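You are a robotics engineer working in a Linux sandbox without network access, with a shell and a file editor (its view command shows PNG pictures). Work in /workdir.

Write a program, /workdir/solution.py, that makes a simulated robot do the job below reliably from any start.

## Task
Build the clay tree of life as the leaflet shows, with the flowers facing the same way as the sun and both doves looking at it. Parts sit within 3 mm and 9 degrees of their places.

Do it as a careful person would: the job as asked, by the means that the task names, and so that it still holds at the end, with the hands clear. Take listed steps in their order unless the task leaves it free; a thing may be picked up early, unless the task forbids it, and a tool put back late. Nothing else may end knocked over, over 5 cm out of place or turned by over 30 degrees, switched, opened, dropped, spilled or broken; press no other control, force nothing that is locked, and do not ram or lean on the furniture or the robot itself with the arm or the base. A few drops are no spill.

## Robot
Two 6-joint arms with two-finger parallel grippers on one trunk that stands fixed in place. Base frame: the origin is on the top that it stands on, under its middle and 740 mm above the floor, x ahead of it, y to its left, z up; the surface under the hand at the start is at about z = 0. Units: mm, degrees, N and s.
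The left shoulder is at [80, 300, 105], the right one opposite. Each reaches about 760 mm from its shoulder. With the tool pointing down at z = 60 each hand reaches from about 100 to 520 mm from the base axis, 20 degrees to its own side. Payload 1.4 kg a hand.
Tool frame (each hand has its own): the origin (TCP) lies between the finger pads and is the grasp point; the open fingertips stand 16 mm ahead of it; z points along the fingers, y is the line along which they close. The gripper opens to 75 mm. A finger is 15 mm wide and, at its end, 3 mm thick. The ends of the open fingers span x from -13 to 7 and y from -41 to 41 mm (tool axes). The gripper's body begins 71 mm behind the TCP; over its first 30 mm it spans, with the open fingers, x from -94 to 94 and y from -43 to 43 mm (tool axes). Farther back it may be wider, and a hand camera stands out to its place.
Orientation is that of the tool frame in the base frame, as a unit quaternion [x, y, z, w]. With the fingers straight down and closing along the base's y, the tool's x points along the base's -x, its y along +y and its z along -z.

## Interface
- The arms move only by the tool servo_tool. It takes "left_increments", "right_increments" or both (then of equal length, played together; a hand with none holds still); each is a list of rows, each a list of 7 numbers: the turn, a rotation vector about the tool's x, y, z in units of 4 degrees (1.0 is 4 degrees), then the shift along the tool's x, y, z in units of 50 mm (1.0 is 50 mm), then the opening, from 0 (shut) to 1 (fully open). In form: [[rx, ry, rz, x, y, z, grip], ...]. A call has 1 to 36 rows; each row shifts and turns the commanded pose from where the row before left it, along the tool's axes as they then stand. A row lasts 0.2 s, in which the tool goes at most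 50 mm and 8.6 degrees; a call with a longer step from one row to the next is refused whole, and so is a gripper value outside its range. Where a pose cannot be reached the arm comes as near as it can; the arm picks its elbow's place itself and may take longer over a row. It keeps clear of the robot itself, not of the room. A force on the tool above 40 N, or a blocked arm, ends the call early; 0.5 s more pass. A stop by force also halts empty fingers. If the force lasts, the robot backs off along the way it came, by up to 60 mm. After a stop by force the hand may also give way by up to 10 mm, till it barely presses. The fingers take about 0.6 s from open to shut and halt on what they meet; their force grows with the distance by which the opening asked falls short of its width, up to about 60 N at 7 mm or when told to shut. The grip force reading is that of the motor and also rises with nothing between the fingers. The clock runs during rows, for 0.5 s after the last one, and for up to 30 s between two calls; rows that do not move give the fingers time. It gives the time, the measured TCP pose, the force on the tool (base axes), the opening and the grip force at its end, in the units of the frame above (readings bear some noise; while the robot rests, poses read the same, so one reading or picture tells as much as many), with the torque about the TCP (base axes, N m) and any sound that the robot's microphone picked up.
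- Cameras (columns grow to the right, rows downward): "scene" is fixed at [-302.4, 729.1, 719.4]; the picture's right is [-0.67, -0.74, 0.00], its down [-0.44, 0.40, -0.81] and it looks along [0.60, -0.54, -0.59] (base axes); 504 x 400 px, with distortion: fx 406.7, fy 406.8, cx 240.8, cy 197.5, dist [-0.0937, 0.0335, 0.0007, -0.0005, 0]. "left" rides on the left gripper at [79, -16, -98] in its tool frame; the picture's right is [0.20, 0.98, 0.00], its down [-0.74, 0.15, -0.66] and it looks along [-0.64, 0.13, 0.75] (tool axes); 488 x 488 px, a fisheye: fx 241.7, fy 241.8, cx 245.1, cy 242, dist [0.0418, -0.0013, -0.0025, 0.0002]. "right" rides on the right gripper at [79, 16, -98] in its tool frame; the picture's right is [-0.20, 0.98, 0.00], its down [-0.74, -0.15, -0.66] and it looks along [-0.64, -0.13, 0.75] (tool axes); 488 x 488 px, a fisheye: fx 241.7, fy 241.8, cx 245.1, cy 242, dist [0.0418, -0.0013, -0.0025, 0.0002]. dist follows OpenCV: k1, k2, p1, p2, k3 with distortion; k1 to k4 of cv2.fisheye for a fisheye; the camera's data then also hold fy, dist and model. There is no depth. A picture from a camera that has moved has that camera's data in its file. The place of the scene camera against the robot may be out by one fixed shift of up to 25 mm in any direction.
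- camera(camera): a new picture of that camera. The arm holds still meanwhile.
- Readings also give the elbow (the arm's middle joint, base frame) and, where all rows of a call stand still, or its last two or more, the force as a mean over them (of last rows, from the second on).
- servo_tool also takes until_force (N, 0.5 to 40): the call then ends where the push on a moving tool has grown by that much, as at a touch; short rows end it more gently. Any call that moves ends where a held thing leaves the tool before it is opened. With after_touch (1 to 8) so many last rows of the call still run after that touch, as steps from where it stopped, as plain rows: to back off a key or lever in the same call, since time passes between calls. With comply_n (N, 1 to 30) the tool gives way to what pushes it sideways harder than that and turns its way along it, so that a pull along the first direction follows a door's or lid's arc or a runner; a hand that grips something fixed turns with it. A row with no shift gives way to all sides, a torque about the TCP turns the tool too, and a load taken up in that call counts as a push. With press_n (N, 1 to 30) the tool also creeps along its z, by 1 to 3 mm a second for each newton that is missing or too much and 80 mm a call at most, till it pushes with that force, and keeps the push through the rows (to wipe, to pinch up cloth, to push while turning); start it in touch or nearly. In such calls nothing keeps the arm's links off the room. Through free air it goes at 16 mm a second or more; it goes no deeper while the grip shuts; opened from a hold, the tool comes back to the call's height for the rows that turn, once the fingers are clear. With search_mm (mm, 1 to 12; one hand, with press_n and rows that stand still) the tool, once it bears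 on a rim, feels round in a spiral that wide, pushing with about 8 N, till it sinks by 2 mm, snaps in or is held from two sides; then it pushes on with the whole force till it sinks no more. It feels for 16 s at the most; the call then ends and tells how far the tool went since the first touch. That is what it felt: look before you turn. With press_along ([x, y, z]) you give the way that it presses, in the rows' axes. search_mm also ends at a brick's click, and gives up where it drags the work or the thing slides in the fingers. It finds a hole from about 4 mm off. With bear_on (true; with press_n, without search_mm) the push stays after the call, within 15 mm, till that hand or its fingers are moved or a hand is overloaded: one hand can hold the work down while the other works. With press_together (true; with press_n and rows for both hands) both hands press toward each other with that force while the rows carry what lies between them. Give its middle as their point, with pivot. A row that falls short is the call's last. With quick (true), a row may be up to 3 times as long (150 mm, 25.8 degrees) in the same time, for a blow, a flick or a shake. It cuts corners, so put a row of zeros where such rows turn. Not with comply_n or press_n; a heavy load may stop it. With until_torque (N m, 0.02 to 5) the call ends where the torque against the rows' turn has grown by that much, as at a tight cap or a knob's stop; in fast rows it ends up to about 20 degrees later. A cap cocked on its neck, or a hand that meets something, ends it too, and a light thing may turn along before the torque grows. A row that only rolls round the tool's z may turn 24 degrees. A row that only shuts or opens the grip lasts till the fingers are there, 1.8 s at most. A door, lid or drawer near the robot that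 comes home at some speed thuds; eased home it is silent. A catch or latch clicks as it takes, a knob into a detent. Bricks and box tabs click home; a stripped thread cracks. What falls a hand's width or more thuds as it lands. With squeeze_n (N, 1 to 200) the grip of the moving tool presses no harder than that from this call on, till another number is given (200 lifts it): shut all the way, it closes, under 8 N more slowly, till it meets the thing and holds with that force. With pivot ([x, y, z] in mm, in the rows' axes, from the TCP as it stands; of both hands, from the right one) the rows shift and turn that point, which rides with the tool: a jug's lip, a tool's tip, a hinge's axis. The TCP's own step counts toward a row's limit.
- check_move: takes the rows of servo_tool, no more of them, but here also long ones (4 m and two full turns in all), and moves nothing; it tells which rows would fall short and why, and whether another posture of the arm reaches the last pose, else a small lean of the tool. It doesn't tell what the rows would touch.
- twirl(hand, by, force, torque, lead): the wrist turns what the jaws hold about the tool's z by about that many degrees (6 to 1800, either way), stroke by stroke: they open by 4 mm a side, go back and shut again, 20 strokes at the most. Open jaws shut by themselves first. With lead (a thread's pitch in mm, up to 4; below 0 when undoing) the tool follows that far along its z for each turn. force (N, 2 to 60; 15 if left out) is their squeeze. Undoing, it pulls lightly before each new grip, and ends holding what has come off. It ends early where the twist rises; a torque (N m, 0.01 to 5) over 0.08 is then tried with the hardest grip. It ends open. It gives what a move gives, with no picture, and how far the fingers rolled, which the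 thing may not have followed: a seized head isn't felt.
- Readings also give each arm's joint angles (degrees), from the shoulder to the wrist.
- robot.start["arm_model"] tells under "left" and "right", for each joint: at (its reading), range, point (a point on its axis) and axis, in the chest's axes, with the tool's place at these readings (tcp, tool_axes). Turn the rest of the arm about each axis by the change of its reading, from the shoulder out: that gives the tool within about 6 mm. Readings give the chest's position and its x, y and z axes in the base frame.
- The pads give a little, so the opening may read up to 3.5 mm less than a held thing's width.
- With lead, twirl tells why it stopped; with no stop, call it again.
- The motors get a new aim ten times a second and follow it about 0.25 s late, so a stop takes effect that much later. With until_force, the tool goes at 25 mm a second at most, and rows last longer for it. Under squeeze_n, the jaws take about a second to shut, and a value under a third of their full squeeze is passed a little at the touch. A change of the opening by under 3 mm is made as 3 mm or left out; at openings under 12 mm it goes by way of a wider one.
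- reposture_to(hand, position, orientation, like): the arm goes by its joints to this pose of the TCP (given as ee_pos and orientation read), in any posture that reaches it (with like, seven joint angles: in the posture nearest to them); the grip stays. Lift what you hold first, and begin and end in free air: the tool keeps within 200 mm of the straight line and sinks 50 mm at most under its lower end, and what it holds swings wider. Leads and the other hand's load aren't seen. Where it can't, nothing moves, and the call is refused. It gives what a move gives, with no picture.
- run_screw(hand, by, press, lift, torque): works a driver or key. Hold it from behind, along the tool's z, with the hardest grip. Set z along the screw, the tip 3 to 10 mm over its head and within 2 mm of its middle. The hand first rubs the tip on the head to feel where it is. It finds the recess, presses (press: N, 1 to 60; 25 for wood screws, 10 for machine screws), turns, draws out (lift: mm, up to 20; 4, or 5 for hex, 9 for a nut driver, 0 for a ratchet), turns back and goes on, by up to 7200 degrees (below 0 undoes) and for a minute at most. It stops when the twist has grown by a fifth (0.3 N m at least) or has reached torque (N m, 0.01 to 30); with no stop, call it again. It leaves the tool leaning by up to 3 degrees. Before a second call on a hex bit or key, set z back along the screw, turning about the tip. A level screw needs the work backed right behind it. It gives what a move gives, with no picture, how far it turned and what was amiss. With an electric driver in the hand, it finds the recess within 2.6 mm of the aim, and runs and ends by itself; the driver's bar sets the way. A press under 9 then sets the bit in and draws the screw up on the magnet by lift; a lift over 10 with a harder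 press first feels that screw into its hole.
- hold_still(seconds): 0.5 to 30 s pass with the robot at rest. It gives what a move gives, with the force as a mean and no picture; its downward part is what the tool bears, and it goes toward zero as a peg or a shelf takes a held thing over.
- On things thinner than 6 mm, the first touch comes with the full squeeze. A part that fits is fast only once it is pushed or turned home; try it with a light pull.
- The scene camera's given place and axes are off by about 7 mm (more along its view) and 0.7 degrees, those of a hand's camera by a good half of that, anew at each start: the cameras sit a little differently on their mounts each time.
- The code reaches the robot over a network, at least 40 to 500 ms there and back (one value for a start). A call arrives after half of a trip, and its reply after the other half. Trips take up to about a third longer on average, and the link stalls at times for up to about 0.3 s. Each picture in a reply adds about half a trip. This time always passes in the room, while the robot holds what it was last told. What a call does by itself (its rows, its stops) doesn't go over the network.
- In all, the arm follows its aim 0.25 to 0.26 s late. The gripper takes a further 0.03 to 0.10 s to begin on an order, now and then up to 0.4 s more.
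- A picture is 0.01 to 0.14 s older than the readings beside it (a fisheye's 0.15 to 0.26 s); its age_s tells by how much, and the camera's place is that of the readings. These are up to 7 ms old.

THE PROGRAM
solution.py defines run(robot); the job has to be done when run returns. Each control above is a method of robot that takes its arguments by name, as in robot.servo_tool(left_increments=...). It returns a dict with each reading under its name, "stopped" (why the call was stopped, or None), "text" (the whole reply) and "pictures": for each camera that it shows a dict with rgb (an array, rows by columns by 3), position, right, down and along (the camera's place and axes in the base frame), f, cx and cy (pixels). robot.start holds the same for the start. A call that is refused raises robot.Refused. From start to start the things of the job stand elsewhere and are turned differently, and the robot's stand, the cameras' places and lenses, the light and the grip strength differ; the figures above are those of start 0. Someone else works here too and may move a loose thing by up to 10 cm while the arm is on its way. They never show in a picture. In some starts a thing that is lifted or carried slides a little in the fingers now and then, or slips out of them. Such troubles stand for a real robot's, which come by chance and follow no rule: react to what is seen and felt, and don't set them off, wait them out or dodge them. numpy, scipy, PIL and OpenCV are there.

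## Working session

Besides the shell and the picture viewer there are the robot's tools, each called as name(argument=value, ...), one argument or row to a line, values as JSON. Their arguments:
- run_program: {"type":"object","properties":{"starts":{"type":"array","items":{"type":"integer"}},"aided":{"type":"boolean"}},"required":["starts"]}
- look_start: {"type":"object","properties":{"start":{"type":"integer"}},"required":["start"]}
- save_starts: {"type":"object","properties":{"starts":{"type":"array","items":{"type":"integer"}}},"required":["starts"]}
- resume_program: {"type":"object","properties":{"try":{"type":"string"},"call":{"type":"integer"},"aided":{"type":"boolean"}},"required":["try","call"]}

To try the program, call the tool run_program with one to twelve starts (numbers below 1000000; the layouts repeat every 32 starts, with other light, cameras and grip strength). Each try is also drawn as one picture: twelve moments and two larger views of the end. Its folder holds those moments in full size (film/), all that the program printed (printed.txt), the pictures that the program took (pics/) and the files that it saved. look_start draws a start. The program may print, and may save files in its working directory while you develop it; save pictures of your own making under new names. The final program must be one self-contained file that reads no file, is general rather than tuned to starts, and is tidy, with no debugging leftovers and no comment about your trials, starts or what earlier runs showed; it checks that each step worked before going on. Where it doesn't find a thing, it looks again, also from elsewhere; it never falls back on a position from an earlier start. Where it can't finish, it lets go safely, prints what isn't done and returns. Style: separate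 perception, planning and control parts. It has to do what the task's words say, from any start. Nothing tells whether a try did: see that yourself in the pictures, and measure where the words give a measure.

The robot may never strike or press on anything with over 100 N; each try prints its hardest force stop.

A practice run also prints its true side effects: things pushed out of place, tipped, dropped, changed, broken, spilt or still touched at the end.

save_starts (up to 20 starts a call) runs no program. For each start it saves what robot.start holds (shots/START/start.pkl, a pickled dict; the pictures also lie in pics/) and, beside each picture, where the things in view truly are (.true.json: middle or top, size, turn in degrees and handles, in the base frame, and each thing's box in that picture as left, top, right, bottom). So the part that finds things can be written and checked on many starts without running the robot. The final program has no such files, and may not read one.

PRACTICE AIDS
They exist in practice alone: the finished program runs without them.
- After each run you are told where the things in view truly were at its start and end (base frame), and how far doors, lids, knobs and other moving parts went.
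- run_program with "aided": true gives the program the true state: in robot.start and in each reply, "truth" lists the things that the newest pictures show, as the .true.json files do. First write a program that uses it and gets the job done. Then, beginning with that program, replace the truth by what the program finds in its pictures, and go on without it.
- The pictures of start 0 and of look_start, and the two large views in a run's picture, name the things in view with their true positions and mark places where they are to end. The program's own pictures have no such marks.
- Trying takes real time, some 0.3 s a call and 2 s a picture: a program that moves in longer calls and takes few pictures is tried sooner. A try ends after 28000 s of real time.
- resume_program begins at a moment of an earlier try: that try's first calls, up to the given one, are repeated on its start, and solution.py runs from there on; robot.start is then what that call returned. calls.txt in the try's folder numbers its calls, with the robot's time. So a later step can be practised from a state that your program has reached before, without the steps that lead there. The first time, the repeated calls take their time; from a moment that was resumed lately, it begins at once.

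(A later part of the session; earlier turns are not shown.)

run_program(
  starts=[0,4,5,7,8,9,10,11,12,13,14,15],
)

```text
start 0: the program ran to its end; ended at 1550 s after 686 calls; force stops 0; side effects: none; picture: runs/020_start0/film.png
truly, at the start (base frame, mm): green bough middle [365.0, 370.0, 32.0], turned -91.0 degrees; teal bough middle [224.0, 303.0, 26.0], turned -91.0 degrees; sun crown middle [172.0, 446.0, 48.0], turned -91.0 degrees; orange bead middle [248.0, 488.0, 25.0], turned -91.0 degrees; orange bead middle [246.0, 416.0, 25.0], turned -91.0 degrees; candle middle [392.0, -164.0, 44.0], turned -87.0 degrees; candle middle [400.0, -308.0, 44.0], turned -87.0 degrees; pink flower middle [338.0, -312.0, 34.0], turned -87.0 degrees; pink flower middle [206.0, -175.0, 34.0], turned -87.0 degrees; red clay apple middle [330.0, -168.0, 31.0], turned -87.0 degrees; red clay apple middle [214.0, -319.0, 31.0], turned -87.0 degrees; yellow flower middle [272.0, -243.0, 34.0], turned -87.0 degrees; yellow flower middle [268.0, -171.0, 34.0], turned -87.0 degrees; blue flower middle [210.0, -247.0, 34.0], turned -87.0 degrees; blue flower middle [334.0, -240.0, 34.0], turned -87.0 degrees; white dove middle [396.0, -236.0, 32.0], turned -87.0 degrees
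truly, at the end (base frame, mm): green bough middle [220.0, 90.0, 57.0], turned -90.0 degrees; teal bough middle [220.0, 90.0, 109.0], turned -90.0 degrees; sun crown middle [220.0, 90.0, 189.0], turned -90.0 degrees; orange bead middle [220.0, 91.0, 134.0], turned -122.0 degrees; orange bead middle [220.0, 90.0, 76.0], turned 162.0 degrees; candle middle [295.0, 41.0, 7.0], turned -56.0 degrees; candle middle [220.0, 213.0, 106.0], turned -86.0 degrees; pink flower middle [220.0, 10.0, 79.0], turned -90.0 degrees; pink flower middle [220.0, 171.0, 79.0], turned -90.0 degrees; red clay apple middle [282.0, 90.0, 76.0], turned -90.0 degrees; red clay apple middle [158.0, 91.0, 76.0], turned -89.0 degrees; yellow flower middle [189.0, 142.0, 137.0], turned -90.0 degrees; yellow flower middle [189.0, 39.0, 137.0], turned -90.0 degrees; blue flower middle [250.0, 143.0, 137.0], turned -90.0 degrees; blue flower middle [251.0, 38.0, 137.0], turned -89.0 degrees; white dove middle [220.0, 144.0, 193.0], turned -90.0 degrees
The candle 2 may not sit right.
calls 686 looks 139 real 1425 cpu 209

start 4: the program ran to its end; ended at 1556 s after 746 calls; force stops 0; side effects: none; picture: runs/020_start4/film.png
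truly, at the start (base frame, mm): green bough middle [359.0, 371.0, 32.0], turned -91.0 degrees; teal bough middle [218.0, 302.0, 26.0], turned -91.0 degrees; sun crown middle [164.0, 445.0, 48.0], turned -91.0 degrees; orange bead middle [240.0, 487.0, 25.0], turned -91.0 degrees; orange bead middle [239.0, 415.0, 25.0], turned -91.0 degrees; candle middle [396.0, -156.0, 44.0], turned -87.0 degrees; candle middle [402.0, -300.0, 44.0], turned -87.0 degrees; pink flower middle [340.0, -303.0, 34.0], turned -87.0 degrees; pink flower middle [210.0, -165.0, 34.0], turned -87.0 degrees; red clay apple middle [334.0, -159.0, 31.0], turned -87.0 degrees; red clay apple middle [216.0, -308.0, 31.0], turned -87.0 degrees; yellow flower middle [275.0, -234.0, 34.0], turned -87.0 degrees; yellow flower middle [272.0, -162.0, 34.0], turned -87.0 degrees; blue flower middle [213.0, -236.0, 34.0], turned -87.0 degrees; blue flower middle [337.0, -231.0, 34.0], turned -87.0 degrees; white dove middle [399.0, -228.0, 32.0], turned -87.0 degrees
truly, at the end (base frame, mm): green bough middle [220.0, 90.0, 57.0], turned -90.0 degrees; teal bough middle [220.0, 90.0, 109.0], turned -90.0 degrees; sun crown middle [220.0, 90.0, 189.0], turned -90.0 degrees; orange bead middle [220.0, 91.0, 76.0], turned -29.0 degrees; orange bead middle [220.0, 90.0, 134.0], turned -96.0 degrees; candle middle [219.0, -33.0, 106.0], turned -89.0 degrees; candle middle [220.0, 213.0, 106.0], turned -86.0 degrees; pink flower middle [220.0, 10.0, 79.0], turned -90.0 degrees; pink flower middle [220.0, 170.0, 79.0], turned -90.0 degrees; red clay apple middle [282.0, 90.0, 76.0], turned -89.0 degrees; red clay apple middle [158.0, 90.0, 76.0], turned -1.0 degrees; yellow flower middle [188.0, 142.0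, 137.0], turned -89.0 degrees; yellow flower middle [189.0, 38.0, 137.0], turned -90.0 degrees; blue flower middle [250.0, 142.0, 137.0], turned -89.0 degrees; blue flower middle [251.0, 38.0, 137.0], turned -89.0 degrees; white dove middle [220.0, 144.0, 193.0], turned -90.0 degrees
calls 746 looks 145 real 1430 cpu 207

start 5: the program ran to its end; ended at 636 s after 260 calls; force stops 0; side effects: tree candle1 is still touched; picture: runs/020_start5/film.png
truly, at the start (base frame, mm): green bough middle [356.0, 376.0, 32.0], turned -93.0 degrees; teal bough middle [213.0, 313.0, 26.0], turned -93.0 degrees; sun crown middle [165.0, 457.0, 48.0], turned -93.0 degrees; orange bead middle [242.0, 497.0, 25.0], turned -93.0 degrees; orange bead middle [238.0, 425.0, 25.0], turned -93.0 degrees; candle middle [399.0, -209.0, 44.0], turned -102.0 degrees; candle middle [369.0, -349.0, 44.0], turned -102.0 degrees; pink flower middle [309.0, -336.0, 34.0], turned -102.0 degrees; pink flower middle [217.0, -170.0, 34.0], turned -102.0 degrees; red clay apple middle [339.0, -196.0, 31.0], turned -102.0 degrees; red clay apple middle [187.0, -311.0, 31.0], turned -102.0 degrees; yellow flower middle [263.0, -253.0, 34.0], turned -102.0 degrees; yellow flower middle [278.0, -183.0, 34.0], turned -102.0 degrees; blue flower middle [202.0, -240.0, 34.0], turned -102.0 degrees; blue flower middle [324.0, -266.0, 34.0], turned -102.0 degrees; white dove middle [384.0, -279.0, 32.0], turned -102.0 degrees
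truly, at the end (base frame, mm): green bough middle [220.0, 90.0, 57.0], turned -90.0 degrees; teal bough middle [212.0, 313.0, 26.0], turned -93.0 degrees; sun crown middle [164.0, 457.0, 48.0], turned -93.0 degrees; orange bead middle [242.0, 497.0, 25.0], turned -93.0 degrees; orange bead middle [238.0, 425.0, 25.0], turned -93.0 degrees; candle middle [399.0, -209.0, 44.0], turned -102.0 degrees; candle middle [218.0, 212.0, 154.0], turned -88.0 degrees; pink flower middle [220.0, 11.0, 79.0], turned -90.0 degrees; pink flower middle [220.0, 170.0, 79.0], turned -89.0 degrees; red clay apple middle [282.0, 91.0, 76.0], turned -91.0 degrees; red clay apple middle [158.0, 90.0, 76.0], turned -87.0 degrees; yellow flower middle [263.0, -253.0, 34.0], turned -102.0 degrees; yellow flower middle [278.0, -183.0, 34.0], turned -102.0 degrees; blue flower middle [202.0, -240.0, 34.0], turned -102.0 degrees; blue flower middle [324.0, -266.0, 34.0], turned -102.0 degrees; white dove middle [384.0, -279.0, 32.0], turned -102.0 degrees
TROUBLE in line_up the arm was stopped
Stopped, since the arm was stopped. Not done: candle, candle, bead, teal bough, yellow flower, yellow flower, blue flower, blue flower, bead, crown, dove, dove
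calls 260 looks 58 real 652 cpu 96

start 7: the program ran to its end; ended at 628 s after 296 calls; force stops 0; side effects: tree apple1 is still touched; picture: runs/020_start7/film.png
truly, at the start (base frame, mm): green bough middle [401.0, 416.0, 32.0], turned -96.0 degrees; teal bough middle [255.0, 360.0, 26.0], turned -96.0 degrees; sun crown middle [214.0, 507.0, 48.0], turned -96.0 degrees; orange bead middle [293.0, 542.0, 25.0], turned -96.0 degrees; orange bead middle [286.0, 471.0, 25.0], turned -96.0 degrees; candle middle [446.0, -151.0, 44.0], turned -89.0 degrees; candle middle [449.0, -295.0, 44.0], turned -89.0 degrees; pink flower middle [387.0, -297.0, 34.0], turned -89.0 degrees; pink flower middle [260.0, -156.0, 34.0], turned -89.0 degrees; red clay apple middle [384.0, -153.0, 31.0], turned -89.0 degrees; red clay apple middle [263.0, -300.0, 31.0], turned -89.0 degrees; yellow flower middle [323.0, -226.0, 34.0], turned -89.0 degrees; yellow flower middle [322.0, -154.0, 34.0], turned -89.0 degrees; blue flower middle [261.0, -228.0, 34.0], turned -89.0 degrees; blue flower middle [385.0, -225.0, 34.0], turned -89.0 degrees; white dove middle [447.0, -223.0, 32.0], turned -89.0 degrees
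truly, at the end (base frame, mm): green bough middle [273.0, 141.0, 57.0], turned 87.0 degrees; teal bough middle [255.0, 360.0, 26.0], turned -96.0 degrees; sun crown middle [214.0, 507.0, 48.0], turned -96.0 degrees; orange bead middle [293.0, 542.0, 25.0], turned -96.0 degrees; orange bead middle [286.0, 471.0, 25.0], turned -96.0 degrees; candle middle [446.0, -151.0, 44.0], turned -89.0 degrees; candle middle [449.0, -295.0, 44.0], turned -89.0 degrees; pink flower middle [387.0, -297.0, 34.0], turned -89.0 degrees; pink flower middle [260.0, -155.0, 34.0], turned -89.0 degrees; red clay apple middle [335.0, 138.0, 76.0], turned -93.0 degrees; red clay apple middle [211.0, 145.0, 96.0], turned -91.0 degrees; yellow flower middle [324.0, -226.0, 34.0], turned -89.0 degrees; yellow flower middle [322.0, -154.0, 34.0], turned -89.0 degrees; blue flower middle [262.0, -227.0, 34.0], turned -89.0 degrees; blue flower middle [386.0, -225.0, 34.0], turned -89.0 degrees; white dove middle [448.0, -223.0, 32.0], turned -89.0 degrees
TROUBLE in plug the apple would not go in
Stopped, since the apple would not go in. Not done: apple, pink flower, pink flower, candle, candle, bead, teal bough, yellow flower, yellow flower, blue flower, blue flower, bead, crown, dove, dove
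calls 296 looks 45 real 623 cpu 70

start 8: the program ran to its end; ended at 531 s after 255 calls; force stops 0; side effects: tree candle1 is still touched; picture: runs/020_start8/film.png
truly, at the start (base frame, mm): green bough middle [362.0, 380.0, 32.0], turned -89.0 degrees; teal bough middle [223.0, 306.0, 26.0], turned -89.0 degrees; sun crown middle [165.0, 447.0, 48.0], turned -89.0 degrees; orange bead middle [239.0, 492.0, 25.0], turned -89.0 degrees; orange bead middle [241.0, 420.0, 25.0], turned -89.0 degrees; candle middle [386.0, -157.0, 44.0], turned -83.0 degrees; candle middle [403.0, -300.0, 44.0], turned -83.0 degrees; pink flower middle [341.0, -308.0, 34.0], turned -83.0 degrees; pink flower middle [201.0, -179.0, 34.0], turned -83.0 degrees; red clay apple middle [324.0, -165.0, 31.0], turned -83.0 degrees; red clay apple middle [218.0, -322.0, 31.0], turned -83.0 degrees; yellow flower middle [271.0, -244.0, 34.0], turned -83.0 degrees; yellow flower middle [263.0, -172.0, 34.0], turned -83.0 degrees; blue flower middle [210.0, -251.0, 34.0], turned -83.0 degrees; blue flower middle [333.0, -236.0, 34.0], turned -83.0 degrees; white dove middle [394.0, -229.0, 32.0], turned -83.0 degrees
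truly, at the end (base frame, mm): green bough middle [220.0, 90.0, 57.0], turned -90.0 degrees; teal bough middle [223.0, 306.0, 26.0], turned -89.0 degrees; sun crown middle [165.0, 447.0, 48.0], turned -89.0 degrees; orange bead middle [239.0, 492.0, 25.0], turned -89.0 degrees; orange bead middle [241.0, 420.0, 25.0], turned -89.0 degrees; candle middle [386.0, -157.0, 44.0], turned -83.0 degrees; candle middle [219.0, 203.0, 123.0], turned -82.0 degrees; pink flower middle [220.0, 10.0, 79.0], turned -90.0 degrees; pink flower middle [220.0, 170.0, 79.0], turned -90.0 degrees; red clay apple middle [158.0, 90.0, 76.0], turned 1.0 degrees; red clay apple middle [282.0, 90.0, 76.0], turned -90.0 degrees; yellow flower middle [271.0, -244.0, 34.0], turned -83.0 degrees; yellow flower middle [263.0, -172.0, 34.0], turned -83.0 degrees; blue flower middle [210.0, -251.0, 34.0], turned -83.0 degrees; blue flower middle [333.0, -236.0, 34.0], turned -83.0 degrees; white dove middle [394.0, -229.0, 32.0], turned -83.0 degrees
TROUBLE in line_up the arm was stopped
Stopped, since the arm was stopped. Not done: candle, candle, bead, teal bough, yellow flower, yellow flower, blue flower, blue flower, bead, crown, dove, dove
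calls 255 looks 54 real 618 cpu 98

start 9: the program ran to its end; ended at 1366 s after 675 calls; force stops 0; side effects: none; picture: runs/020_start9/film.png
truly, at the start (base frame, mm): green bough middle [358.0, 377.0, 32.0], turned -91.0 degrees; teal bough middle [218.0, 308.0, 26.0], turned -91.0 degrees; sun crown middle [164.0, 451.0, 48.0], turned -91.0 degrees; orange bead middle [239.0, 493.0, 25.0], turned -91.0 degrees; orange bead middle [239.0, 421.0, 25.0], turned -91.0 degrees; candle middle [382.0, -192.0, 44.0], turned -94.0 degrees; candle middle [371.0, -335.0, 44.0], turned -94.0 degrees; pink flower middle [309.0, -331.0, 34.0], turned -94.0 degrees; pink flower middle [196.0, -178.0, 34.0], turned -94.0 degrees; red clay apple middle [320.0, -187.0, 31.0], turned -94.0 degrees; red clay apple middle [185.0, -321.0, 31.0], turned -94.0 degrees; yellow flower middle [253.0, -254.0, 34.0], turned -94.0 degrees; yellow flower middle [258.0, -182.0, 34.0], turned -94.0 degrees; blue flower middle [191.0, -250.0, 34.0], turned -94.0 degrees; blue flower middle [314.0, -259.0, 34.0], turned -94.0 degrees; white dove middle [376.0, -264.0, 32.0], turned -94.0 degrees
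truly, at the end (base frame, mm): green bough middle [220.0, 90.0, 57.0], turned -90.0 degrees; teal bough middle [220.0, 90.0, 109.0], turned -89.0 degrees; sun crown middle [220.0, 90.0, 189.0], turned -90.0 degrees; orange bead middle [220.0, 89.0, 134.0], turned -101.0 degrees; orange bead middle [221.0, 90.0, 76.0], turned 158.0 degrees; candle middle [298.0, 41.0, 7.0], turned 138.0 degrees; candle middle [220.0, 213.0, 106.0], turned -83.0 degrees; pink flower middle [220.0, 10.0, 79.0], turned -90.0 degrees; pink flower middle [220.0, 170.0, 79.0], turned -90.0 degrees; red clay apple middle [282.0, 90.0, 76.0], turned -90.0 degrees; red clay apple middle [158.0, 90.0, 76.0], turned 0.0 degrees; yellow flower middle [189.0, 142.0, 137.0], turned -89.0 degrees; yellow flower middle [190.0, 38.0, 137.0], turned -89.0 degrees; blue flower middle [252.0, 38.0, 137.0], turned -89.0 degrees; blue flower middle [250.0, 143.0, 137.0], turned -89.0 degrees; white dove middle [220.0, 144.0, 193.0], turned -90.0 degrees
The candle 2 may not sit right.
calls 675 looks 141 real 1324 cpu 208

start 10: the program ran to its end; ended at 1381 s after 680 calls; force stops 0; side effects: none; picture: runs/020_start10/film.png
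truly, at the start (base frame, mm): green bough middle [370.0, 385.0, 32.0], turned -90.0 degrees; teal bough middle [230.0, 315.0, 26.0], turned -90.0 degrees; sun crown middle [175.0, 457.0, 48.0], turned -90.0 degrees; orange bead middle [250.0, 500.0, 25.0], turned -90.0 degrees; orange bead middle [250.0, 428.0, 25.0], turned -90.0 degrees; candle middle [374.0, -172.0, 44.0], turned -88.0 degrees; candle middle [379.0, -316.0, 44.0], turned -88.0 degrees; pink flower middle [317.0, -318.0, 34.0], turned -88.0 degrees; pink flower middle [188.0, -178.0, 34.0], turned -88.0 degrees; red clay apple middle [312.0, -174.0, 31.0], turned -88.0 degrees; red clay apple middle [193.0, -322.0, 31.0], turned -88.0 degrees; yellow flower middle [252.0, -248.0, 34.0], turned -88.0 degrees; yellow flower middle [250.0, -176.0, 34.0], turned -88.0 degrees; blue flower middle [190.0, -250.0, 34.0], turned -88.0 degrees; blue flower middle [314.0, -246.0, 34.0], turned -88.0 degrees; white dove middle [376.0, -244.0, 32.0], turned -88.0 degrees
truly, at the end (base frame, mm): green bough middle [220.0, 90.0, 57.0], turned -90.0 degrees; teal bough middle [220.0, 90.0, 109.0], turned -89.0 degrees; sun crown middle [220.0, 90.0, 189.0], turned -89.0 degrees; orange bead middle [220.0, 91.0, 134.0], turned -89.0 degrees; orange bead middle [220.0, 90.0, 76.0], turned 163.0 degrees; candle middle [220.0, -33.0, 106.0], turned -90.0 degrees; candle middle [220.0, 213.0, 106.0], turned -86.0 degrees; pink flower middle [220.0, 10.0, 79.0], turned -90.0 degrees; pink flower middle [220.0, 170.0, 79.0], turned -90.0 degrees; red clay apple middle [158.0, 90.0, 76.0], turned 0.0 degrees; red clay apple middle [282.0, 90.0, 76.0], turned -90.0 degrees; yellow flower middle [188.0, 141.0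, 137.0], turned -89.0 degrees; yellow flower middle [190.0, 38.0, 137.0], turned -89.0 degrees; blue flower middle [252.0, 39.0, 137.0], turned -89.0 degrees; blue flower middle [250.0, 143.0, 137.0], turned -89.0 degrees; white dove middle [220.0, 144.0, 193.0], turned -89.0 degrees
The blue flower 2 may not sit right.
calls 680 looks 142 real 1327 cpu 215

start 11: the program ran to its end; ended at 1768 s after 756 calls; force stops 0; side effects: none; picture: runs/020_start11/film.png
truly, at the start (base frame, mm): green bough middle [360.0, 387.0, 32.0], turned -89.0 degrees; teal bough middle [221.0, 315.0, 26.0], turned -89.0 degrees; sun crown middle [164.0, 456.0, 48.0], turned -89.0 degrees; orange bead middle [238.0, 500.0, 25.0], turned -89.0 degrees; orange bead middle [239.0, 428.0, 25.0], turned -89.0 degrees; candle middle [375.0, -187.0, 44.0], turned -92.0 degrees; candle middle [369.0, -331.0, 44.0], turned -92.0 degrees; pink flower middle [307.0, -329.0, 34.0], turned -92.0 degrees; pink flower middle [190.0, -179.0, 34.0], turned -92.0 degrees; red clay apple middle [314.0, -185.0, 31.0], turned -92.0 degrees; red clay apple middle [183.0, -323.0, 31.0], turned -92.0 degrees; yellow flower middle [248.0, -254.0, 34.0], turned -92.0 degrees; yellow flower middle [252.0, -182.0, 34.0], turned -92.0 degrees; blue flower middle [187.0, -251.0, 34.0], turned -92.0 degrees; blue flower middle [310.0, -257.0, 34.0], turned -92.0 degrees; white dove middle [372.0, -259.0, 32.0], turned -92.0 degrees
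truly, at the end (base frame, mm): green bough middle [220.0, 90.0, 57.0], turned -90.0 degrees; teal bough middle [220.0, 90.0, 109.0], turned -90.0 degrees; sun crown middle [220.0, 90.0, 189.0], turned -90.0 degrees; orange bead middle [220.0, 90.0, 134.0], turned -90.0 degrees; orange bead middle [220.0, 89.0, 76.0], turned -179.0 degrees; candle middle [220.0, -33.0, 106.0], turned -93.0 degrees; candle middle [220.0, 213.0, 106.0], turned -78.0 degrees; pink flower middle [220.0, 10.0, 79.0], turned -90.0 degrees; pink flower middle [220.0, 170.0, 79.0], turned -90.0 degrees; red clay apple middle [282.0, 90.0, 76.0], turned -89.0 degrees; red clay apple middle [158.0, 90.0, 76.0], turned 1.0 degrees; yellow flower middle [189.0, 142.0, 137.0], turned -90.0 degrees; yellow flower middle [189.0, 38.0, 137.0], turned -90.0 degrees; blue flower middle [251.0, 38.0, 137.0], turned -89.0 degrees; blue flower middle [251.0, 142.0, 137.0], turned -90.0 degrees; white dove middle [220.0, 144.0, 193.0], turned -90.0 degrees
TROUBLE in pick the bead 1 was not where it had been
calls 756 looks 147 real 1545 cpu 220

start 12: the program ran to its end; ended at 1573 s after 720 calls; force stops 0; side effects: none; picture: runs/020_start12/film.png
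truly, at the start (base frame, mm): green bough middle [370.0, 385.0, 32.0], turned -90.0 degrees; teal bough middle [230.0, 315.0, 26.0], turned -90.0 degrees; sun crown middle [175.0, 457.0, 48.0], turned -90.0 degrees; orange bead middle [250.0, 500.0, 25.0], turned -90.0 degrees; orange bead middle [250.0, 428.0, 25.0], turned -90.0 degrees; candle middle [385.0, -180.0, 44.0], turned -83.0 degrees; candle middle [402.0, -323.0, 44.0], turned -83.0 degrees; pink flower middle [340.0, -330.0, 34.0], turned -83.0 degrees; pink flower middle [200.0, -201.0, 34.0], turned -83.0 degrees; red clay apple middle [323.0, -187.0, 31.0], turned -83.0 degrees; red clay apple middle [217.0, -344.0, 31.0], turned -83.0 degrees; yellow flower middle [270.0, -266.0, 34.0], turned -83.0 degrees; yellow flower middle [262.0, -194.0, 34.0], turned -83.0 degrees; blue flower middle [209.0, -273.0, 34.0], turned -83.0 degrees; blue flower middle [332.0, -259.0, 34.0], turned -83.0 degrees; white dove middle [393.0, -252.0, 32.0], turned -83.0 degrees
truly, at the end (base frame, mm): green bough middle [221.0, 90.0, 57.0], turned 90.0 degrees; teal bough middle [221.0, 90.0, 109.0], turned -90.0 degrees; sun crown middle [221.0, 90.0, 189.0], turned -89.0 degrees; orange bead middle [221.0, 90.0, 76.0], turned -30.0 degrees; orange bead middle [221.0, 90.0, 134.0], turned -93.0 degrees; candle middle [220.0, 213.0, 106.0], turned -83.0 degrees; candle middle [221.0, -33.0, 106.0], turned -85.0 degrees; pink flower middle [221.0, 10.0, 79.0], turned -90.0 degrees; pink flower middle [220.0, 170.0, 79.0], turned -90.0 degrees; red clay apple middle [159.0, 90.0, 76.0], turned 0.0 degrees; red clay apple middle [283.0, 90.0, 76.0], turned -90.0 degrees; yellow flower middle [189.0, 38.0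, 137.0], turned -90.0 degrees; yellow flower middle [190.0, 142.0, 137.0], turned -90.0 degrees; blue flower middle [251.0, 38.0, 137.0], turned -90.0 degrees; blue flower middle [252.0, 142.0, 137.0], turned -90.0 degrees; white dove middle [220.0, 144.0, 193.0], turned -89.0 degrees
calls 720 looks 143 real 1462 cpu 209

start 13: the program ran to its end; ended at 586 s after 302 calls; force stops 0; side effects: tree candle1 is still touched; picture: runs/020_start13/film.png
truly, at the start (base frame, mm): green bough middle [356.0, 383.0, 32.0], turned -90.0 degrees; teal bough middle [216.0, 312.0, 26.0], turned -90.0 degrees; sun crown middle [160.0, 454.0, 48.0], turned -90.0 degrees; orange bead middle [235.0, 497.0, 25.0], turned -90.0 degrees; orange bead middle [235.0, 425.0, 25.0], turned -90.0 degrees; candle middle [386.0, -183.0, 44.0], turned -96.0 degrees; candle middle [372.0, -326.0, 44.0], turned -96.0 degrees; pink flower middle [310.0, -320.0, 34.0], turned -96.0 degrees; pink flower middle [201.0, -164.0, 34.0], turned -96.0 degrees; red clay apple middle [324.0, -176.0, 31.0], turned -96.0 degrees; red clay apple middle [187.0, -307.0, 31.0], turned -96.0 degrees; yellow flower middle [255.0, -242.0, 34.0], turned -96.0 degrees; yellow flower middle [263.0, -170.0, 34.0], turned -96.0 degrees; blue flower middle [194.0, -236.0, 34.0], turned -96.0 degrees; blue flower middle [317.0, -248.0, 34.0], turned -96.0 degrees; white dove middle [379.0, -254.0, 32.0], turned -96.0 degrees
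truly, at the end (base frame, mm): green bough middle [220.0, 90.0, 57.0], turned -90.0 degrees; teal bough middle [216.0, 312.0, 26.0], turned -90.0 degrees; sun crown middle [160.0, 454.0, 48.0], turned -90.0 degrees; orange bead middle [235.0, 497.0, 25.0], turned -90.0 degrees; orange bead middle [235.0, 425.0, 25.0], turned -90.0 degrees; candle middle [386.0, -183.0, 44.0], turned -96.0 degrees; candle middle [217.0, 207.0, 131.0], turned -80.0 degrees; pink flower middle [220.0, 10.0, 79.0], turned -90.0 degrees; pink flower middle [220.0, 170.0, 79.0], turned -90.0 degrees; red clay apple middle [282.0, 90.0, 76.0], turned -90.0 degrees; red clay apple middle [158.0, 90.0, 76.0], turned -87.0 degrees; yellow flower middle [255.0, -242.0, 34.0], turned -96.0 degrees; yellow flower middle [263.0, -170.0, 34.0], turned -96.0 degrees; blue flower middle [194.0, -236.0, 34.0], turned -96.0 degrees; blue flower middle [317.0, -248.0, 34.0], turned -96.0 degrees; white dove middle [379.0, -254.0, 32.0], turned -96.0 degrees
TROUBLE in line_up the arm was stopped
Stopped, since the arm was stopped. Not done: candle, candle, bead, teal bough, yellow flower, yellow flower, blue flower, blue flower, bead, crown, dove, dove
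calls 302 looks 59 real 653 cpu 99

start 14: the program ran to its end; ended at 640 s after 291 calls; force stops 0; side effects: tree candle1 is still touched; picture: runs/020_start14/film.png
truly, at the start (base frame, mm): green bough middle [357.0, 389.0, 32.0], turned -85.0 degrees; teal bough middle [223.0, 308.0, 26.0], turned -85.0 degrees; sun crown middle [157.0, 445.0, 48.0], turned -85.0 degrees; orange bead middle [229.0, 494.0, 25.0], turned -85.0 degrees; orange bead middle [234.0, 422.0, 25.0], turned -85.0 degrees; candle middle [380.0, -168.0, 44.0], turned -90.0 degrees; candle middle [379.0, -312.0, 44.0], turned -90.0 degrees; pink flower middle [317.0, -312.0, 34.0], turned -90.0 degrees; pink flower middle [194.0, -167.0, 34.0], turned -90.0 degrees; red clay apple middle [318.0, -168.0, 31.0], turned -90.0 degrees; red clay apple middle [193.0, -311.0, 31.0], turned -90.0 degrees; yellow flower middle [256.0, -239.0, 34.0], turned -90.0 degrees; yellow flower middle [256.0, -167.0, 34.0], turned -90.0 degrees; blue flower middle [194.0, -239.0, 34.0], turned -90.0 degrees; blue flower middle [318.0, -240.0, 34.0], turned -90.0 degrees; white dove middle [380.0, -240.0, 32.0], turned -90.0 degrees
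truly, at the end (base frame, mm): green bough middle [220.0, 90.0, 57.0], turned -89.0 degrees; teal bough middle [223.0, 308.0, 26.0], turned -85.0 degrees; sun crown middle [157.0, 445.0, 48.0], turned -85.0 degrees; orange bead middle [229.0, 494.0, 25.0], turned -85.0 degrees; orange bead middle [234.0, 422.0, 25.0], turned -85.0 degrees; candle middle [380.0, -168.0, 44.0], turned -90.0 degrees; candle middle [220.0, 206.0, 130.0], turned -89.0 degrees; pink flower middle [221.0, 10.0, 79.0], turned -90.0 degrees; pink flower middle [219.0, 170.0, 79.0], turned -89.0 degrees; red clay apple middle [282.0, 91.0, 76.0], turned -89.0 degrees; red clay apple middle [158.0, 89.0, 76.0], turned 1.0 degrees; yellow flower middle [256.0, -239.0, 34.0], turned -90.0 degrees; yellow flower middle [256.0, -167.0, 34.0], turned -90.0 degrees; blue flower middle [194.0, -239.0, 34.0], turned -90.0 degrees; blue flower middle [318.0, -240.0, 34.0], turned -90.0 degrees; white dove middle [380.0, -240.0, 32.0], turned -90.0 degrees
TROUBLE in line_up the arm was stopped
Stopped, since the arm was stopped. Not done: candle, candle, bead, teal bough, yellow flower, yellow flower, blue flower, blue flower, bead, crown, dove, dove
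calls 291 looks 57 real 668 cpu 98

start 15: the program ran to its end; ended at 1800 s after 768 calls; force stops 0; side effects: none; picture: runs/020_start15/film.png
truly, at the start (base frame, mm): green bough middle [370.0, 385.0, 32.0], turned -90.0 degrees; teal bough middle [230.0, 315.0, 26.0], turned -90.0 degrees; sun crown middle [175.0, 457.0, 48.0], turned -90.0 degrees; orange bead middle [250.0, 500.0, 25.0], turned -90.0 degrees; orange bead middle [250.0, 428.0, 25.0], turned -90.0 degrees; candle middle [390.0, -180.0, 44.0], turned -94.0 degrees; candle middle [378.0, -323.0, 44.0], turned -94.0 degrees; pink flower middle [317.0, -318.0, 34.0], turned -94.0 degrees; pink flower middle [204.0, -165.0, 34.0], turned -94.0 degrees; red clay apple middle [328.0, -175.0, 31.0], turned -94.0 degrees; red clay apple middle [193.0, -309.0, 31.0], turned -94.0 degrees; yellow flower middle [260.0, -242.0, 34.0], turned -94.0 degrees; yellow flower middle [266.0, -170.0, 34.0], turned -94.0 degrees; blue flower middle [199.0, -237.0, 34.0], turned -94.0 degrees; blue flower middle [322.0, -246.0, 34.0], turned -94.0 degrees; white dove middle [384.0, -251.0, 32.0], turned -94.0 degrees
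truly, at the end (base frame, mm): green bough middle [220.0, 90.0, 57.0], turned -90.0 degrees; teal bough middle [220.0, 90.0, 109.0], turned -90.0 degrees; sun crown middle [220.0, 90.0, 189.0], turned -90.0 degrees; orange bead middle [220.0, 90.0, 134.0], turned -91.0 degrees; orange bead middle [220.0, 90.0, 76.0], turned 164.0 degrees; candle middle [220.0, -33.0, 106.0], turned -94.0 degrees; candle middle [220.0, 213.0, 106.0], turned -80.0 degrees; pink flower middle [219.0, 10.0, 79.0], turned -90.0 degrees; pink flower middle [220.0, 170.0, 79.0], turned -90.0 degrees; red clay apple middle [282.0, 90.0, 76.0], turned -90.0 degrees; red clay apple middle [158.0, 90.0, 76.0], turned 0.0 degrees; yellow flower middle [189.0, 142.0, 137.0], turned -90.0 degrees; yellow flower middle [189.0, 38.0, 137.0], turned -90.0 degrees; blue flower middle [250.0, 142.0, 137.0], turned -90.0 degrees; blue flower middle [251.0, 38.0, 137.0], turned -90.0 degrees; white dove middle [220.0, 144.0, 193.0], turned -89.0 degrees
calls 768 looks 145 real 1576 cpu 214
```

```bash
cd /workdir; python tmp/s.py 020 | grep -v "tries 1 Fmax [0-9]* | [^|]* | [^|]*$" | cut -c1-330
```

```text
== 020_start0
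 192 pink flower | 41 calls, tries 1 Fmax 4 | R y90 p20 s0 -0.66 | NOTE jolt teal bough 1 1.8,2.2,0.0,-0.1,0.0,-2.1 | [-0.2 0. 0.8] [2. -0.2 0.2] holder [0. -0.1 -0.3]
 269 candle | 34 calls, tries 1 Fmax 4 | R y60 p25 s0 -0.18 | NOTE jolt candle 2 9.4,11.0,-9.9,11.7,-9.8,0.3 | REPLY None ["right joints allow a turn about the tool's z of: [130.0, -120.0]", 'heard: thud'] | [0. 0. 0.] [0. 0. 0.] holder [0. -0.1 0.]
 303 bead | 53 calls, tries 1 Fmax 11 | L y-75 p-25 s-105 -0.93 | NOTE jolt bead 1 0.8,-1.0,0.9,-1.8,-1.5,0.3 | [0.3 -0.2 0.2] [-0.6 0.6 -105.4] holder [0.2 0.3 1.2]
 437 yellow flower | 34 calls, tries 1 Fmax 10 | R y90 p25 s0 -0.59 | NOTE jolt candle 2 0.9,-0.8,12.6,1.7,7.5,0.3 | [0.1 -0. 0.5] [1.7 0.2 -1.9] holder [0.2 -0.3 0.]
 536 bead | 40 calls, tries 1 Fmax 10 | L y-45 p15 s-30 -0.71 | NOTE jolt yellow flower 2 -0.4,-0.1,3.9,-4.7,0.2,-0.8 candle 2 0.8,0.3,14.9,4.0,3.9,0.4 | [0.2 0.1 0.4] [-0.8 -0.6 -29.4] holder [-0.1 0.1 1.1]
 576 crown | 39 calls, tries 1 Fmax 8 | L y-0 p40 s0 -0.58 | NOTE jolt yellow flower 2 -0.3,0.3,-4.1,4.3,1.5,-1.5 | [-0.1 -0.1 0.4] [0.1 0.6 -0.5] holder [-0. 0.2 1.1]
 615 dove | 34 calls, tries 1 Fmax 11 | R y90 p45 s0 -1.85 | NOTE jolt candle 1 -0.2,0.0,1.2,0.0,-6.4,-0.1 | [-0.1 0. -0.2] [-2. 0.7 0.6] holder [0.1 -0. -0.]
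== 020_start10
 297 bead | 54 calls, tries 1 Fmax 12 | L y-75 p-25 s-105 -1.02 | NOTE jolt bead 1 2.1,-2.4,-1.2,-3.8,-3.5,-0.0 | [0.3 -0. 0.1] [-0.5 0.6 -105.8] holder [0.1 0.2 -0.2]
 504 blue flower | 34 calls, tries 1 Fmax 6 | R y90 p25 s0 -0.55 | NOTE jolt blue flower 2 -0.4,-1.1,2.8,4.3,0.4,-0.9 | [-0.3 -0.9 2.5] [4.3 0.6 -1.7] holder [0.4 -0.1 0.9]
 538 bead | 35 calls, tries 1 Fmax 4 | L y-30 p20 s0 -0.77 | NOTE jolt pink flower 1 -0.1,-0.1,-0.9,-2.7,-1.4,0.4 | NOTE jolt pink flower 1 -0.3,-0.3,1.6,-2.2,1.0,1.3 | [-0.2 0.2 0.2] [-0.5 -1.6 0.1] holder [0. 0.3 -0.3]
 573 crown | 36 calls, tries 1 Fmax 6 | L y-0 p45 s0 -0.57 | NOTE jolt pink flower 2 0.2,-0.3,-1.3,-2.5,1.5,-0.6 | [-0.1 -0.4 0.1] [0.2 0.3 0.1] holder [-0. 0.3 -0.2]
== 020_start11
 307 bead | 60 calls, tries 1 Fmax 11 | L y-75 p-25 s-105 -1.09 | found bead 1 [328.4 411.5   9.2] 0 0.94 0.99 | TROUBLE in pick the bead 1 was not where it had been | L y-90 p-30 s-90 -1.04 | [0.1 -0.1 0.2] [-0.5 0.5 -89.9] holder [0.1 0.2 -0.1]
 414 yellow flower | 83 calls, tries 3 Fmax 13 | R y90 p30 s0 -0.74 | NOTE jolt yellow flower 1 0.3,1.9,-4.8,5.8,-0.7,-1.0 | [-0.2 0.2 0.9] [0.7 0.8 -1.3] holder [0.4 -0.5 0.1]
 595 bead | 38 calls, tries 1 Fmax 6 | L y-30 p20 s0 -0.81 | NOTE jolt pink flower 1 -0.1,-0.1,-1.2,-1.9,-0.4,0.7 | [-0.1 0.3 0.3] [-0.3 -1.8 0.3] holder [-0. 0.2 0.]
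 633 crown | 50 calls, tries 2 Fmax 10 | L y-0 p45 s0 -0.60 | NOTE jolt crown 1 1.2,3.6,-2.4,3.9,-1.1,0.2 | NOTE jolt blue flower 2 0.0,-0.3,-0.5,-2.7,-0.3,0.3 | [-0.2 -0.4 0.2] [0. 0.4 -0.3] holder [0.1 0.2 -0.1]
== 020_start12
  87 apple | 36 calls, tries 1 Fmax 10 | R y15 p20 s0 -0.93 | NOTE jolt blue flower 1 1.0,0.6,-0.0,-0.1,-0.0,-1.2 | [0.1 0.1 0.3] [-0.1 0.6 0.2] holder [0.1 -0.1 0.6]
 237 candle | 35 calls, tries 1 Fmax 7 | R y75 p40 s0 -0.48 | NOTE jolt blue flower 1 0.3,-2.6,1.0,-0.4,0.1,-0.5 | [0.1 -0.1 -0.3] [0.2 -0.1 0.3] holder [0. -0. 0.1]
 412 yellow flower | 35 calls, tries 1 Fmax 12 | R y90 p30 s0 -0.73 | NOTE jolt blue flower 1 -1.1,1.9,0.0,0.2,-0.3,-0.7 | [-0.2 0.3 1.] [0.2 0.5 -0.6] holder [0.7 -0.4 -0.1]
 564 bead | 38 calls, tries 1 Fmax 9 | L y-30 p20 s0 -0.82 | NOTE jolt pink flower 1 -0.1,-0.1,-1.1,-1.7,-1.1,0.3 | [0.1 0.3 0.5] [-0.7 -1.6 0.4] holder [0. 0.2 -1.4]
 602 crown | 39 calls, tries 1 Fmax 12 | L y-0 p45 s0 -0.56 | NOTE jolt pink flower 2 -0.0,-0.0,-1.7,-0.2,-0.2,0.0 | [-0.1 -0.2 0.1] [0.1 0.4 -0.] holder [-0. 0.4 -1.2]
== 020_start13
  78 apple | 86 calls, tries 3 Fmax 6 | R y15 p20 s0 -1.00 | [0.1 -0.1 0.4] [-0.1 0.4 -0.4] holder [0.1 -0. -1.2]
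 277 candle | 25 calls, tries 1 Fmax 2 | R y60 p40 s15 -0.48 | NOTE jolt candle 2 13.9,17.3,-7.2,18.7,-14.9,0.3 | REPLY None ["right hand out of reach, approached as far as the arm can: row 1 (row 1: the arm can't take that pose from this posture; short by 6.0 mm  | TROUBLE in line_up the arm was stopped
== 020_start14
 118 apple | 70 calls, tries 2 Fmax 6 | R y60 p15 s90 -0.96 | [0. 0.2 0.3] [-0.5 -0.4 -0.1] holder [0.1 -0. 0.6]
 271 candle | 20 calls, tries 1 Fmax 2 | R y75 p40 s0 -0.50 | NOTE jolt candle 1 5.8,12.9,-7.3,15.1,-6.7,-0.3 | REPLY None ["right hand out of reach, approached as far as the arm can: row 1 (row 1: the arm can't take that pose from this posture; short by 4.0 mm  | TROUBLE in line_up the arm was stopped
== 020_start15
 410 yellow flower | 84 calls, tries 3 Fmax 10 | R y90 p30 s0 -0.73 | NOTE jolt yellow flower 2 0.2,1.6,-4.0,5.0,-0.5,-0.8 | [-0.1 0.2 0.8] [0.4 0.7 -0.3] holder [0.4 -0.6 -0.]
 526 blue flower | 40 calls, tries 1 Fmax 6 | R y90 p35 s0 -0.81 | NOTE jolt pink flower 2 0.3,-0.0,0.7,2.2,1.4,0.7 | [0.1 0.1 0.7] [0.6 -0. 0.8] holder [0.8 0. -0.4]
 566 blue flower | 35 calls, tries 1 Fmax 7 | R y90 p25 s0 -0.59 | NOTE jolt blue flower 1 -0.2,-1.2,-1.9,4.7,-0.7,0.3 | [-0.1 -0.1 0.4] [2.2 0.4 -1.6] holder [0.3 -0.1 0.5]
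 601 bead | 40 calls, tries 1 Fmax 10 | L y-30 p20 s0 -0.75 | NOTE jolt pink flower 1 -0.1,-0.2,-0.3,-2.9,-0.4,0.9 | [-0.1 0.2 0.4] [-0.6 -1.6 0.3] holder [-0. 0.2 -0.2]
 641 crown | 51 calls, tries 2 Fmax 11 | L y-0 p45 s0 -0.58 | [-0.1 -0.2 0.2] [0.1 0.3 -0.1] holder [0. 0.2 -0.2]
== 020_start4
 320 bead | 69 calls, tries 2 Fmax 7 | L y120 p-30 s60 -1.21 | [0.2 0.2 0.1] [-0.1 0.6 59.7] holder [0.1 0.2 -1.3]
 505 blue flower | 37 calls, tries 1 Fmax 12 | R y90 p35 s0 -0.82 | NOTE jolt yellow flower 1 -0.6,-0.4,1.5,-4.2,1.3,0.4 | NOTE jolt pink flower 2 0.0,0.0,-0.1,0.3,2.8,-0.3 | [-0. -0. 0.7] [-0.7 0.2 0.7] holder [0.5 -0.1 0.2]
 578 bead | 37 calls, tries 1 Fmax 8 | L y-30 p25 s0 -0.84 | NOTE jolt pink flower 1 -0.1,-0.0,-1.7,-1.5,-0.3,0.6 | [0.2 0. 0.7] [-0.7 -1.4 -0.1] holder [0. 0.2 -1.2]
 615 crown | 52 calls, tries 2 Fmax 12 | L y-0 p45 s0 -0.59 | [-0.3 -0.3 0.3] [0.1 0.2 0.1] holder [0.1 0.3 -1.3]
 667 dove | 37 calls, tries 1 Fmax 9 | R y90 p40 s0 -1.71 | NOTE jolt blue flower 1 -0.1,0.1,0.3,-2.5,-2.0,1.1 | [-0.1 0.1 0.] [-1.5 0.7 0.4] holder [-0.2 -0.1 -0.1]
== 020_start5
 124 apple | 37 calls, tries 1 Fmax 6 | R y90 p10 s0 -1.09 | NOTE jolt yellow flower 1 -1.1,-0.3,-0.0,-0.0,-0.0,-3.4 | [0.2 0. 0.2] [-0.3 -0.2 -0.2] holder [-0. -0.1 -0.8]
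 239 candle | 21 calls, tries 1 Fmax 2 | R y60 p40 s15 -0.51 | NOTE jolt candle 1 1.7,1.3,-14.1,2.7,-2.7,0.1 | NOTE jolt candle 1 9.6,13.1,-3.9,11.9,-8.8,-0.2 | REPLY None ["right hand out of reach, approached as far as the arm can: row 3 (row 3: the arm can't take that pose from this posture; short by 3.0 mm  | TROUBLE in line_
== 020_start7
  77 apple | 39 calls, tries 1 Fmax 9 | R y90 p35 s0 -1.57 | NOTE jolt yellow flower 2 0.1,1.5,0.4,0.9,0.5,0.8 dove 2 -1.3,2.4,-0.3,0.0,0.2,-0.8 blue flower 1 -1.2,1.4,0.9,0.8,-0.3,-0.1 pink flower 2 0.4,-0.1,-0 | NOTE jolt blue flower 2 1.5,-1.3,-0.1,-0.1,0.1,-3.3 | [-0.3 0.1 0.4] [-0.6 0.2 -0.3] holder [0. 0. 0.]
 116 apple | 180 calls, tries 8 Fmax 14 | R y30 p30 s0 -1.15 | NOTE jolt foot 1 2.0,-0.5,-0.1,-0.0,0.1,0.3 | TROUBLE in plug the apple would not go in
== 020_start8
  22 green bough | 57 calls, tries 1 Fmax 12 | L y-90 p25 s0 -0.72 | NOTE jolt green bough 1 0.2,-0.3,-4.4,0.1,-0.4,0.3 | [-0.1 0. 0.2] [0. 0.1 -0.7] holder [0. 0.1 -0.1]
 238 candle | 17 calls, tries 1 Fmax 3 | R y75 p40 s0 -0.51 | NOTE jolt candle 2 5.9,14.7,-8.7,16.7,-6.7,-0.2 | REPLY None ["right hand out of reach, approached as far as the arm can: row 3 (row 3: the arm can't take that pose from this posture; short by 3.0 mm  | TROUBLE in line_up the arm was stopped
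== 020_start9
 258 candle | 37 calls, tries 1 Fmax 11 | R y60 p25 s0 -0.18 | NOTE jolt candle 2 9.1,10.9,-9.9,12.6,-10.4,0.5 | [0. 0. 0.] [0. 0. 0.] holder [-0.1 -0. 0.]
 347 teal bough | 44 calls, tries 1 Fmax 9 | L y-31 p25 s0 -0.15 | NOTE jolt candle 2 -0.2,-0.1,1.8,3.8,-3.8,-0.4 | [0.3 -0.3 -0.4] [-0.2 -0.1 0.] holder [0.2 0.3 -0.8]
 457 blue flower | 34 calls, tries 1 Fmax 14 | R y90 p35 s0 -0.89 | NOTE jolt blue flower 1 0.0,0.6,-2.7,4.8,-0.5,-1.4 pink flower 2 0.3,0.0,0.6,0.2,1.8,3.0 | [-0. -0.2 0.8] [1.2 0.1 0.6] holder [0.7 0.1 0.2]
 491 blue flower | 33 calls, tries 1 Fmax 9 | R y90 p25 s0 -0.56 | NOTE jolt pink flower 2 -0.0,0.0,1.0,-0.6,0.2,0.1 | [-0.1 -0.2 0.8] [2.2 0.6 -1.1] holder [0.3 -0.2 0.5]
 524 bead | 37 calls, tries 1 Fmax 11 | L y-30 p20 s0 -0.82 | NOTE jolt candle 2 0.3,0.0,8.3,1.2,1.8,0.6 | NOTE jolt candle 2 0.2,0.1,19.1,1.0,0.1,0.4 | [-0.3 -0.6 0.7] [-0.6 -1.7 0.6] holder [0.1 0.3 -0.5]
 561 crown | 37 calls, tries 1 Fmax 8 | L y-0 p45 s0 -0.58 | NOTE jolt candle 2 0.1,-0.4,1.4,4.6,-11.0,-0.2 | [-0.2 -0.2 0.3] [0.1 -0. -0.3] holder [0.1 0.2 -0.6]
 635 dove | 40 calls, tries 1 Fmax 4 | R y-90 p25 s0 -1.41 | NOTE jolt dove 1 0.1,-0.8,-3.7,-1.5,-0.4,-0.1 | NOTE jolt yellow flower 1 -0.3,0.1,5.1,8.6,-0.1,0.2 | NOTE jolt candle 2 0.9,-0.6,5.6,-0.7,17.9,-0.3 | [-0.1 -0.1 0.9] [-0.1 0.1 0.2] holder [0.2 -0.1 -0.1]
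```

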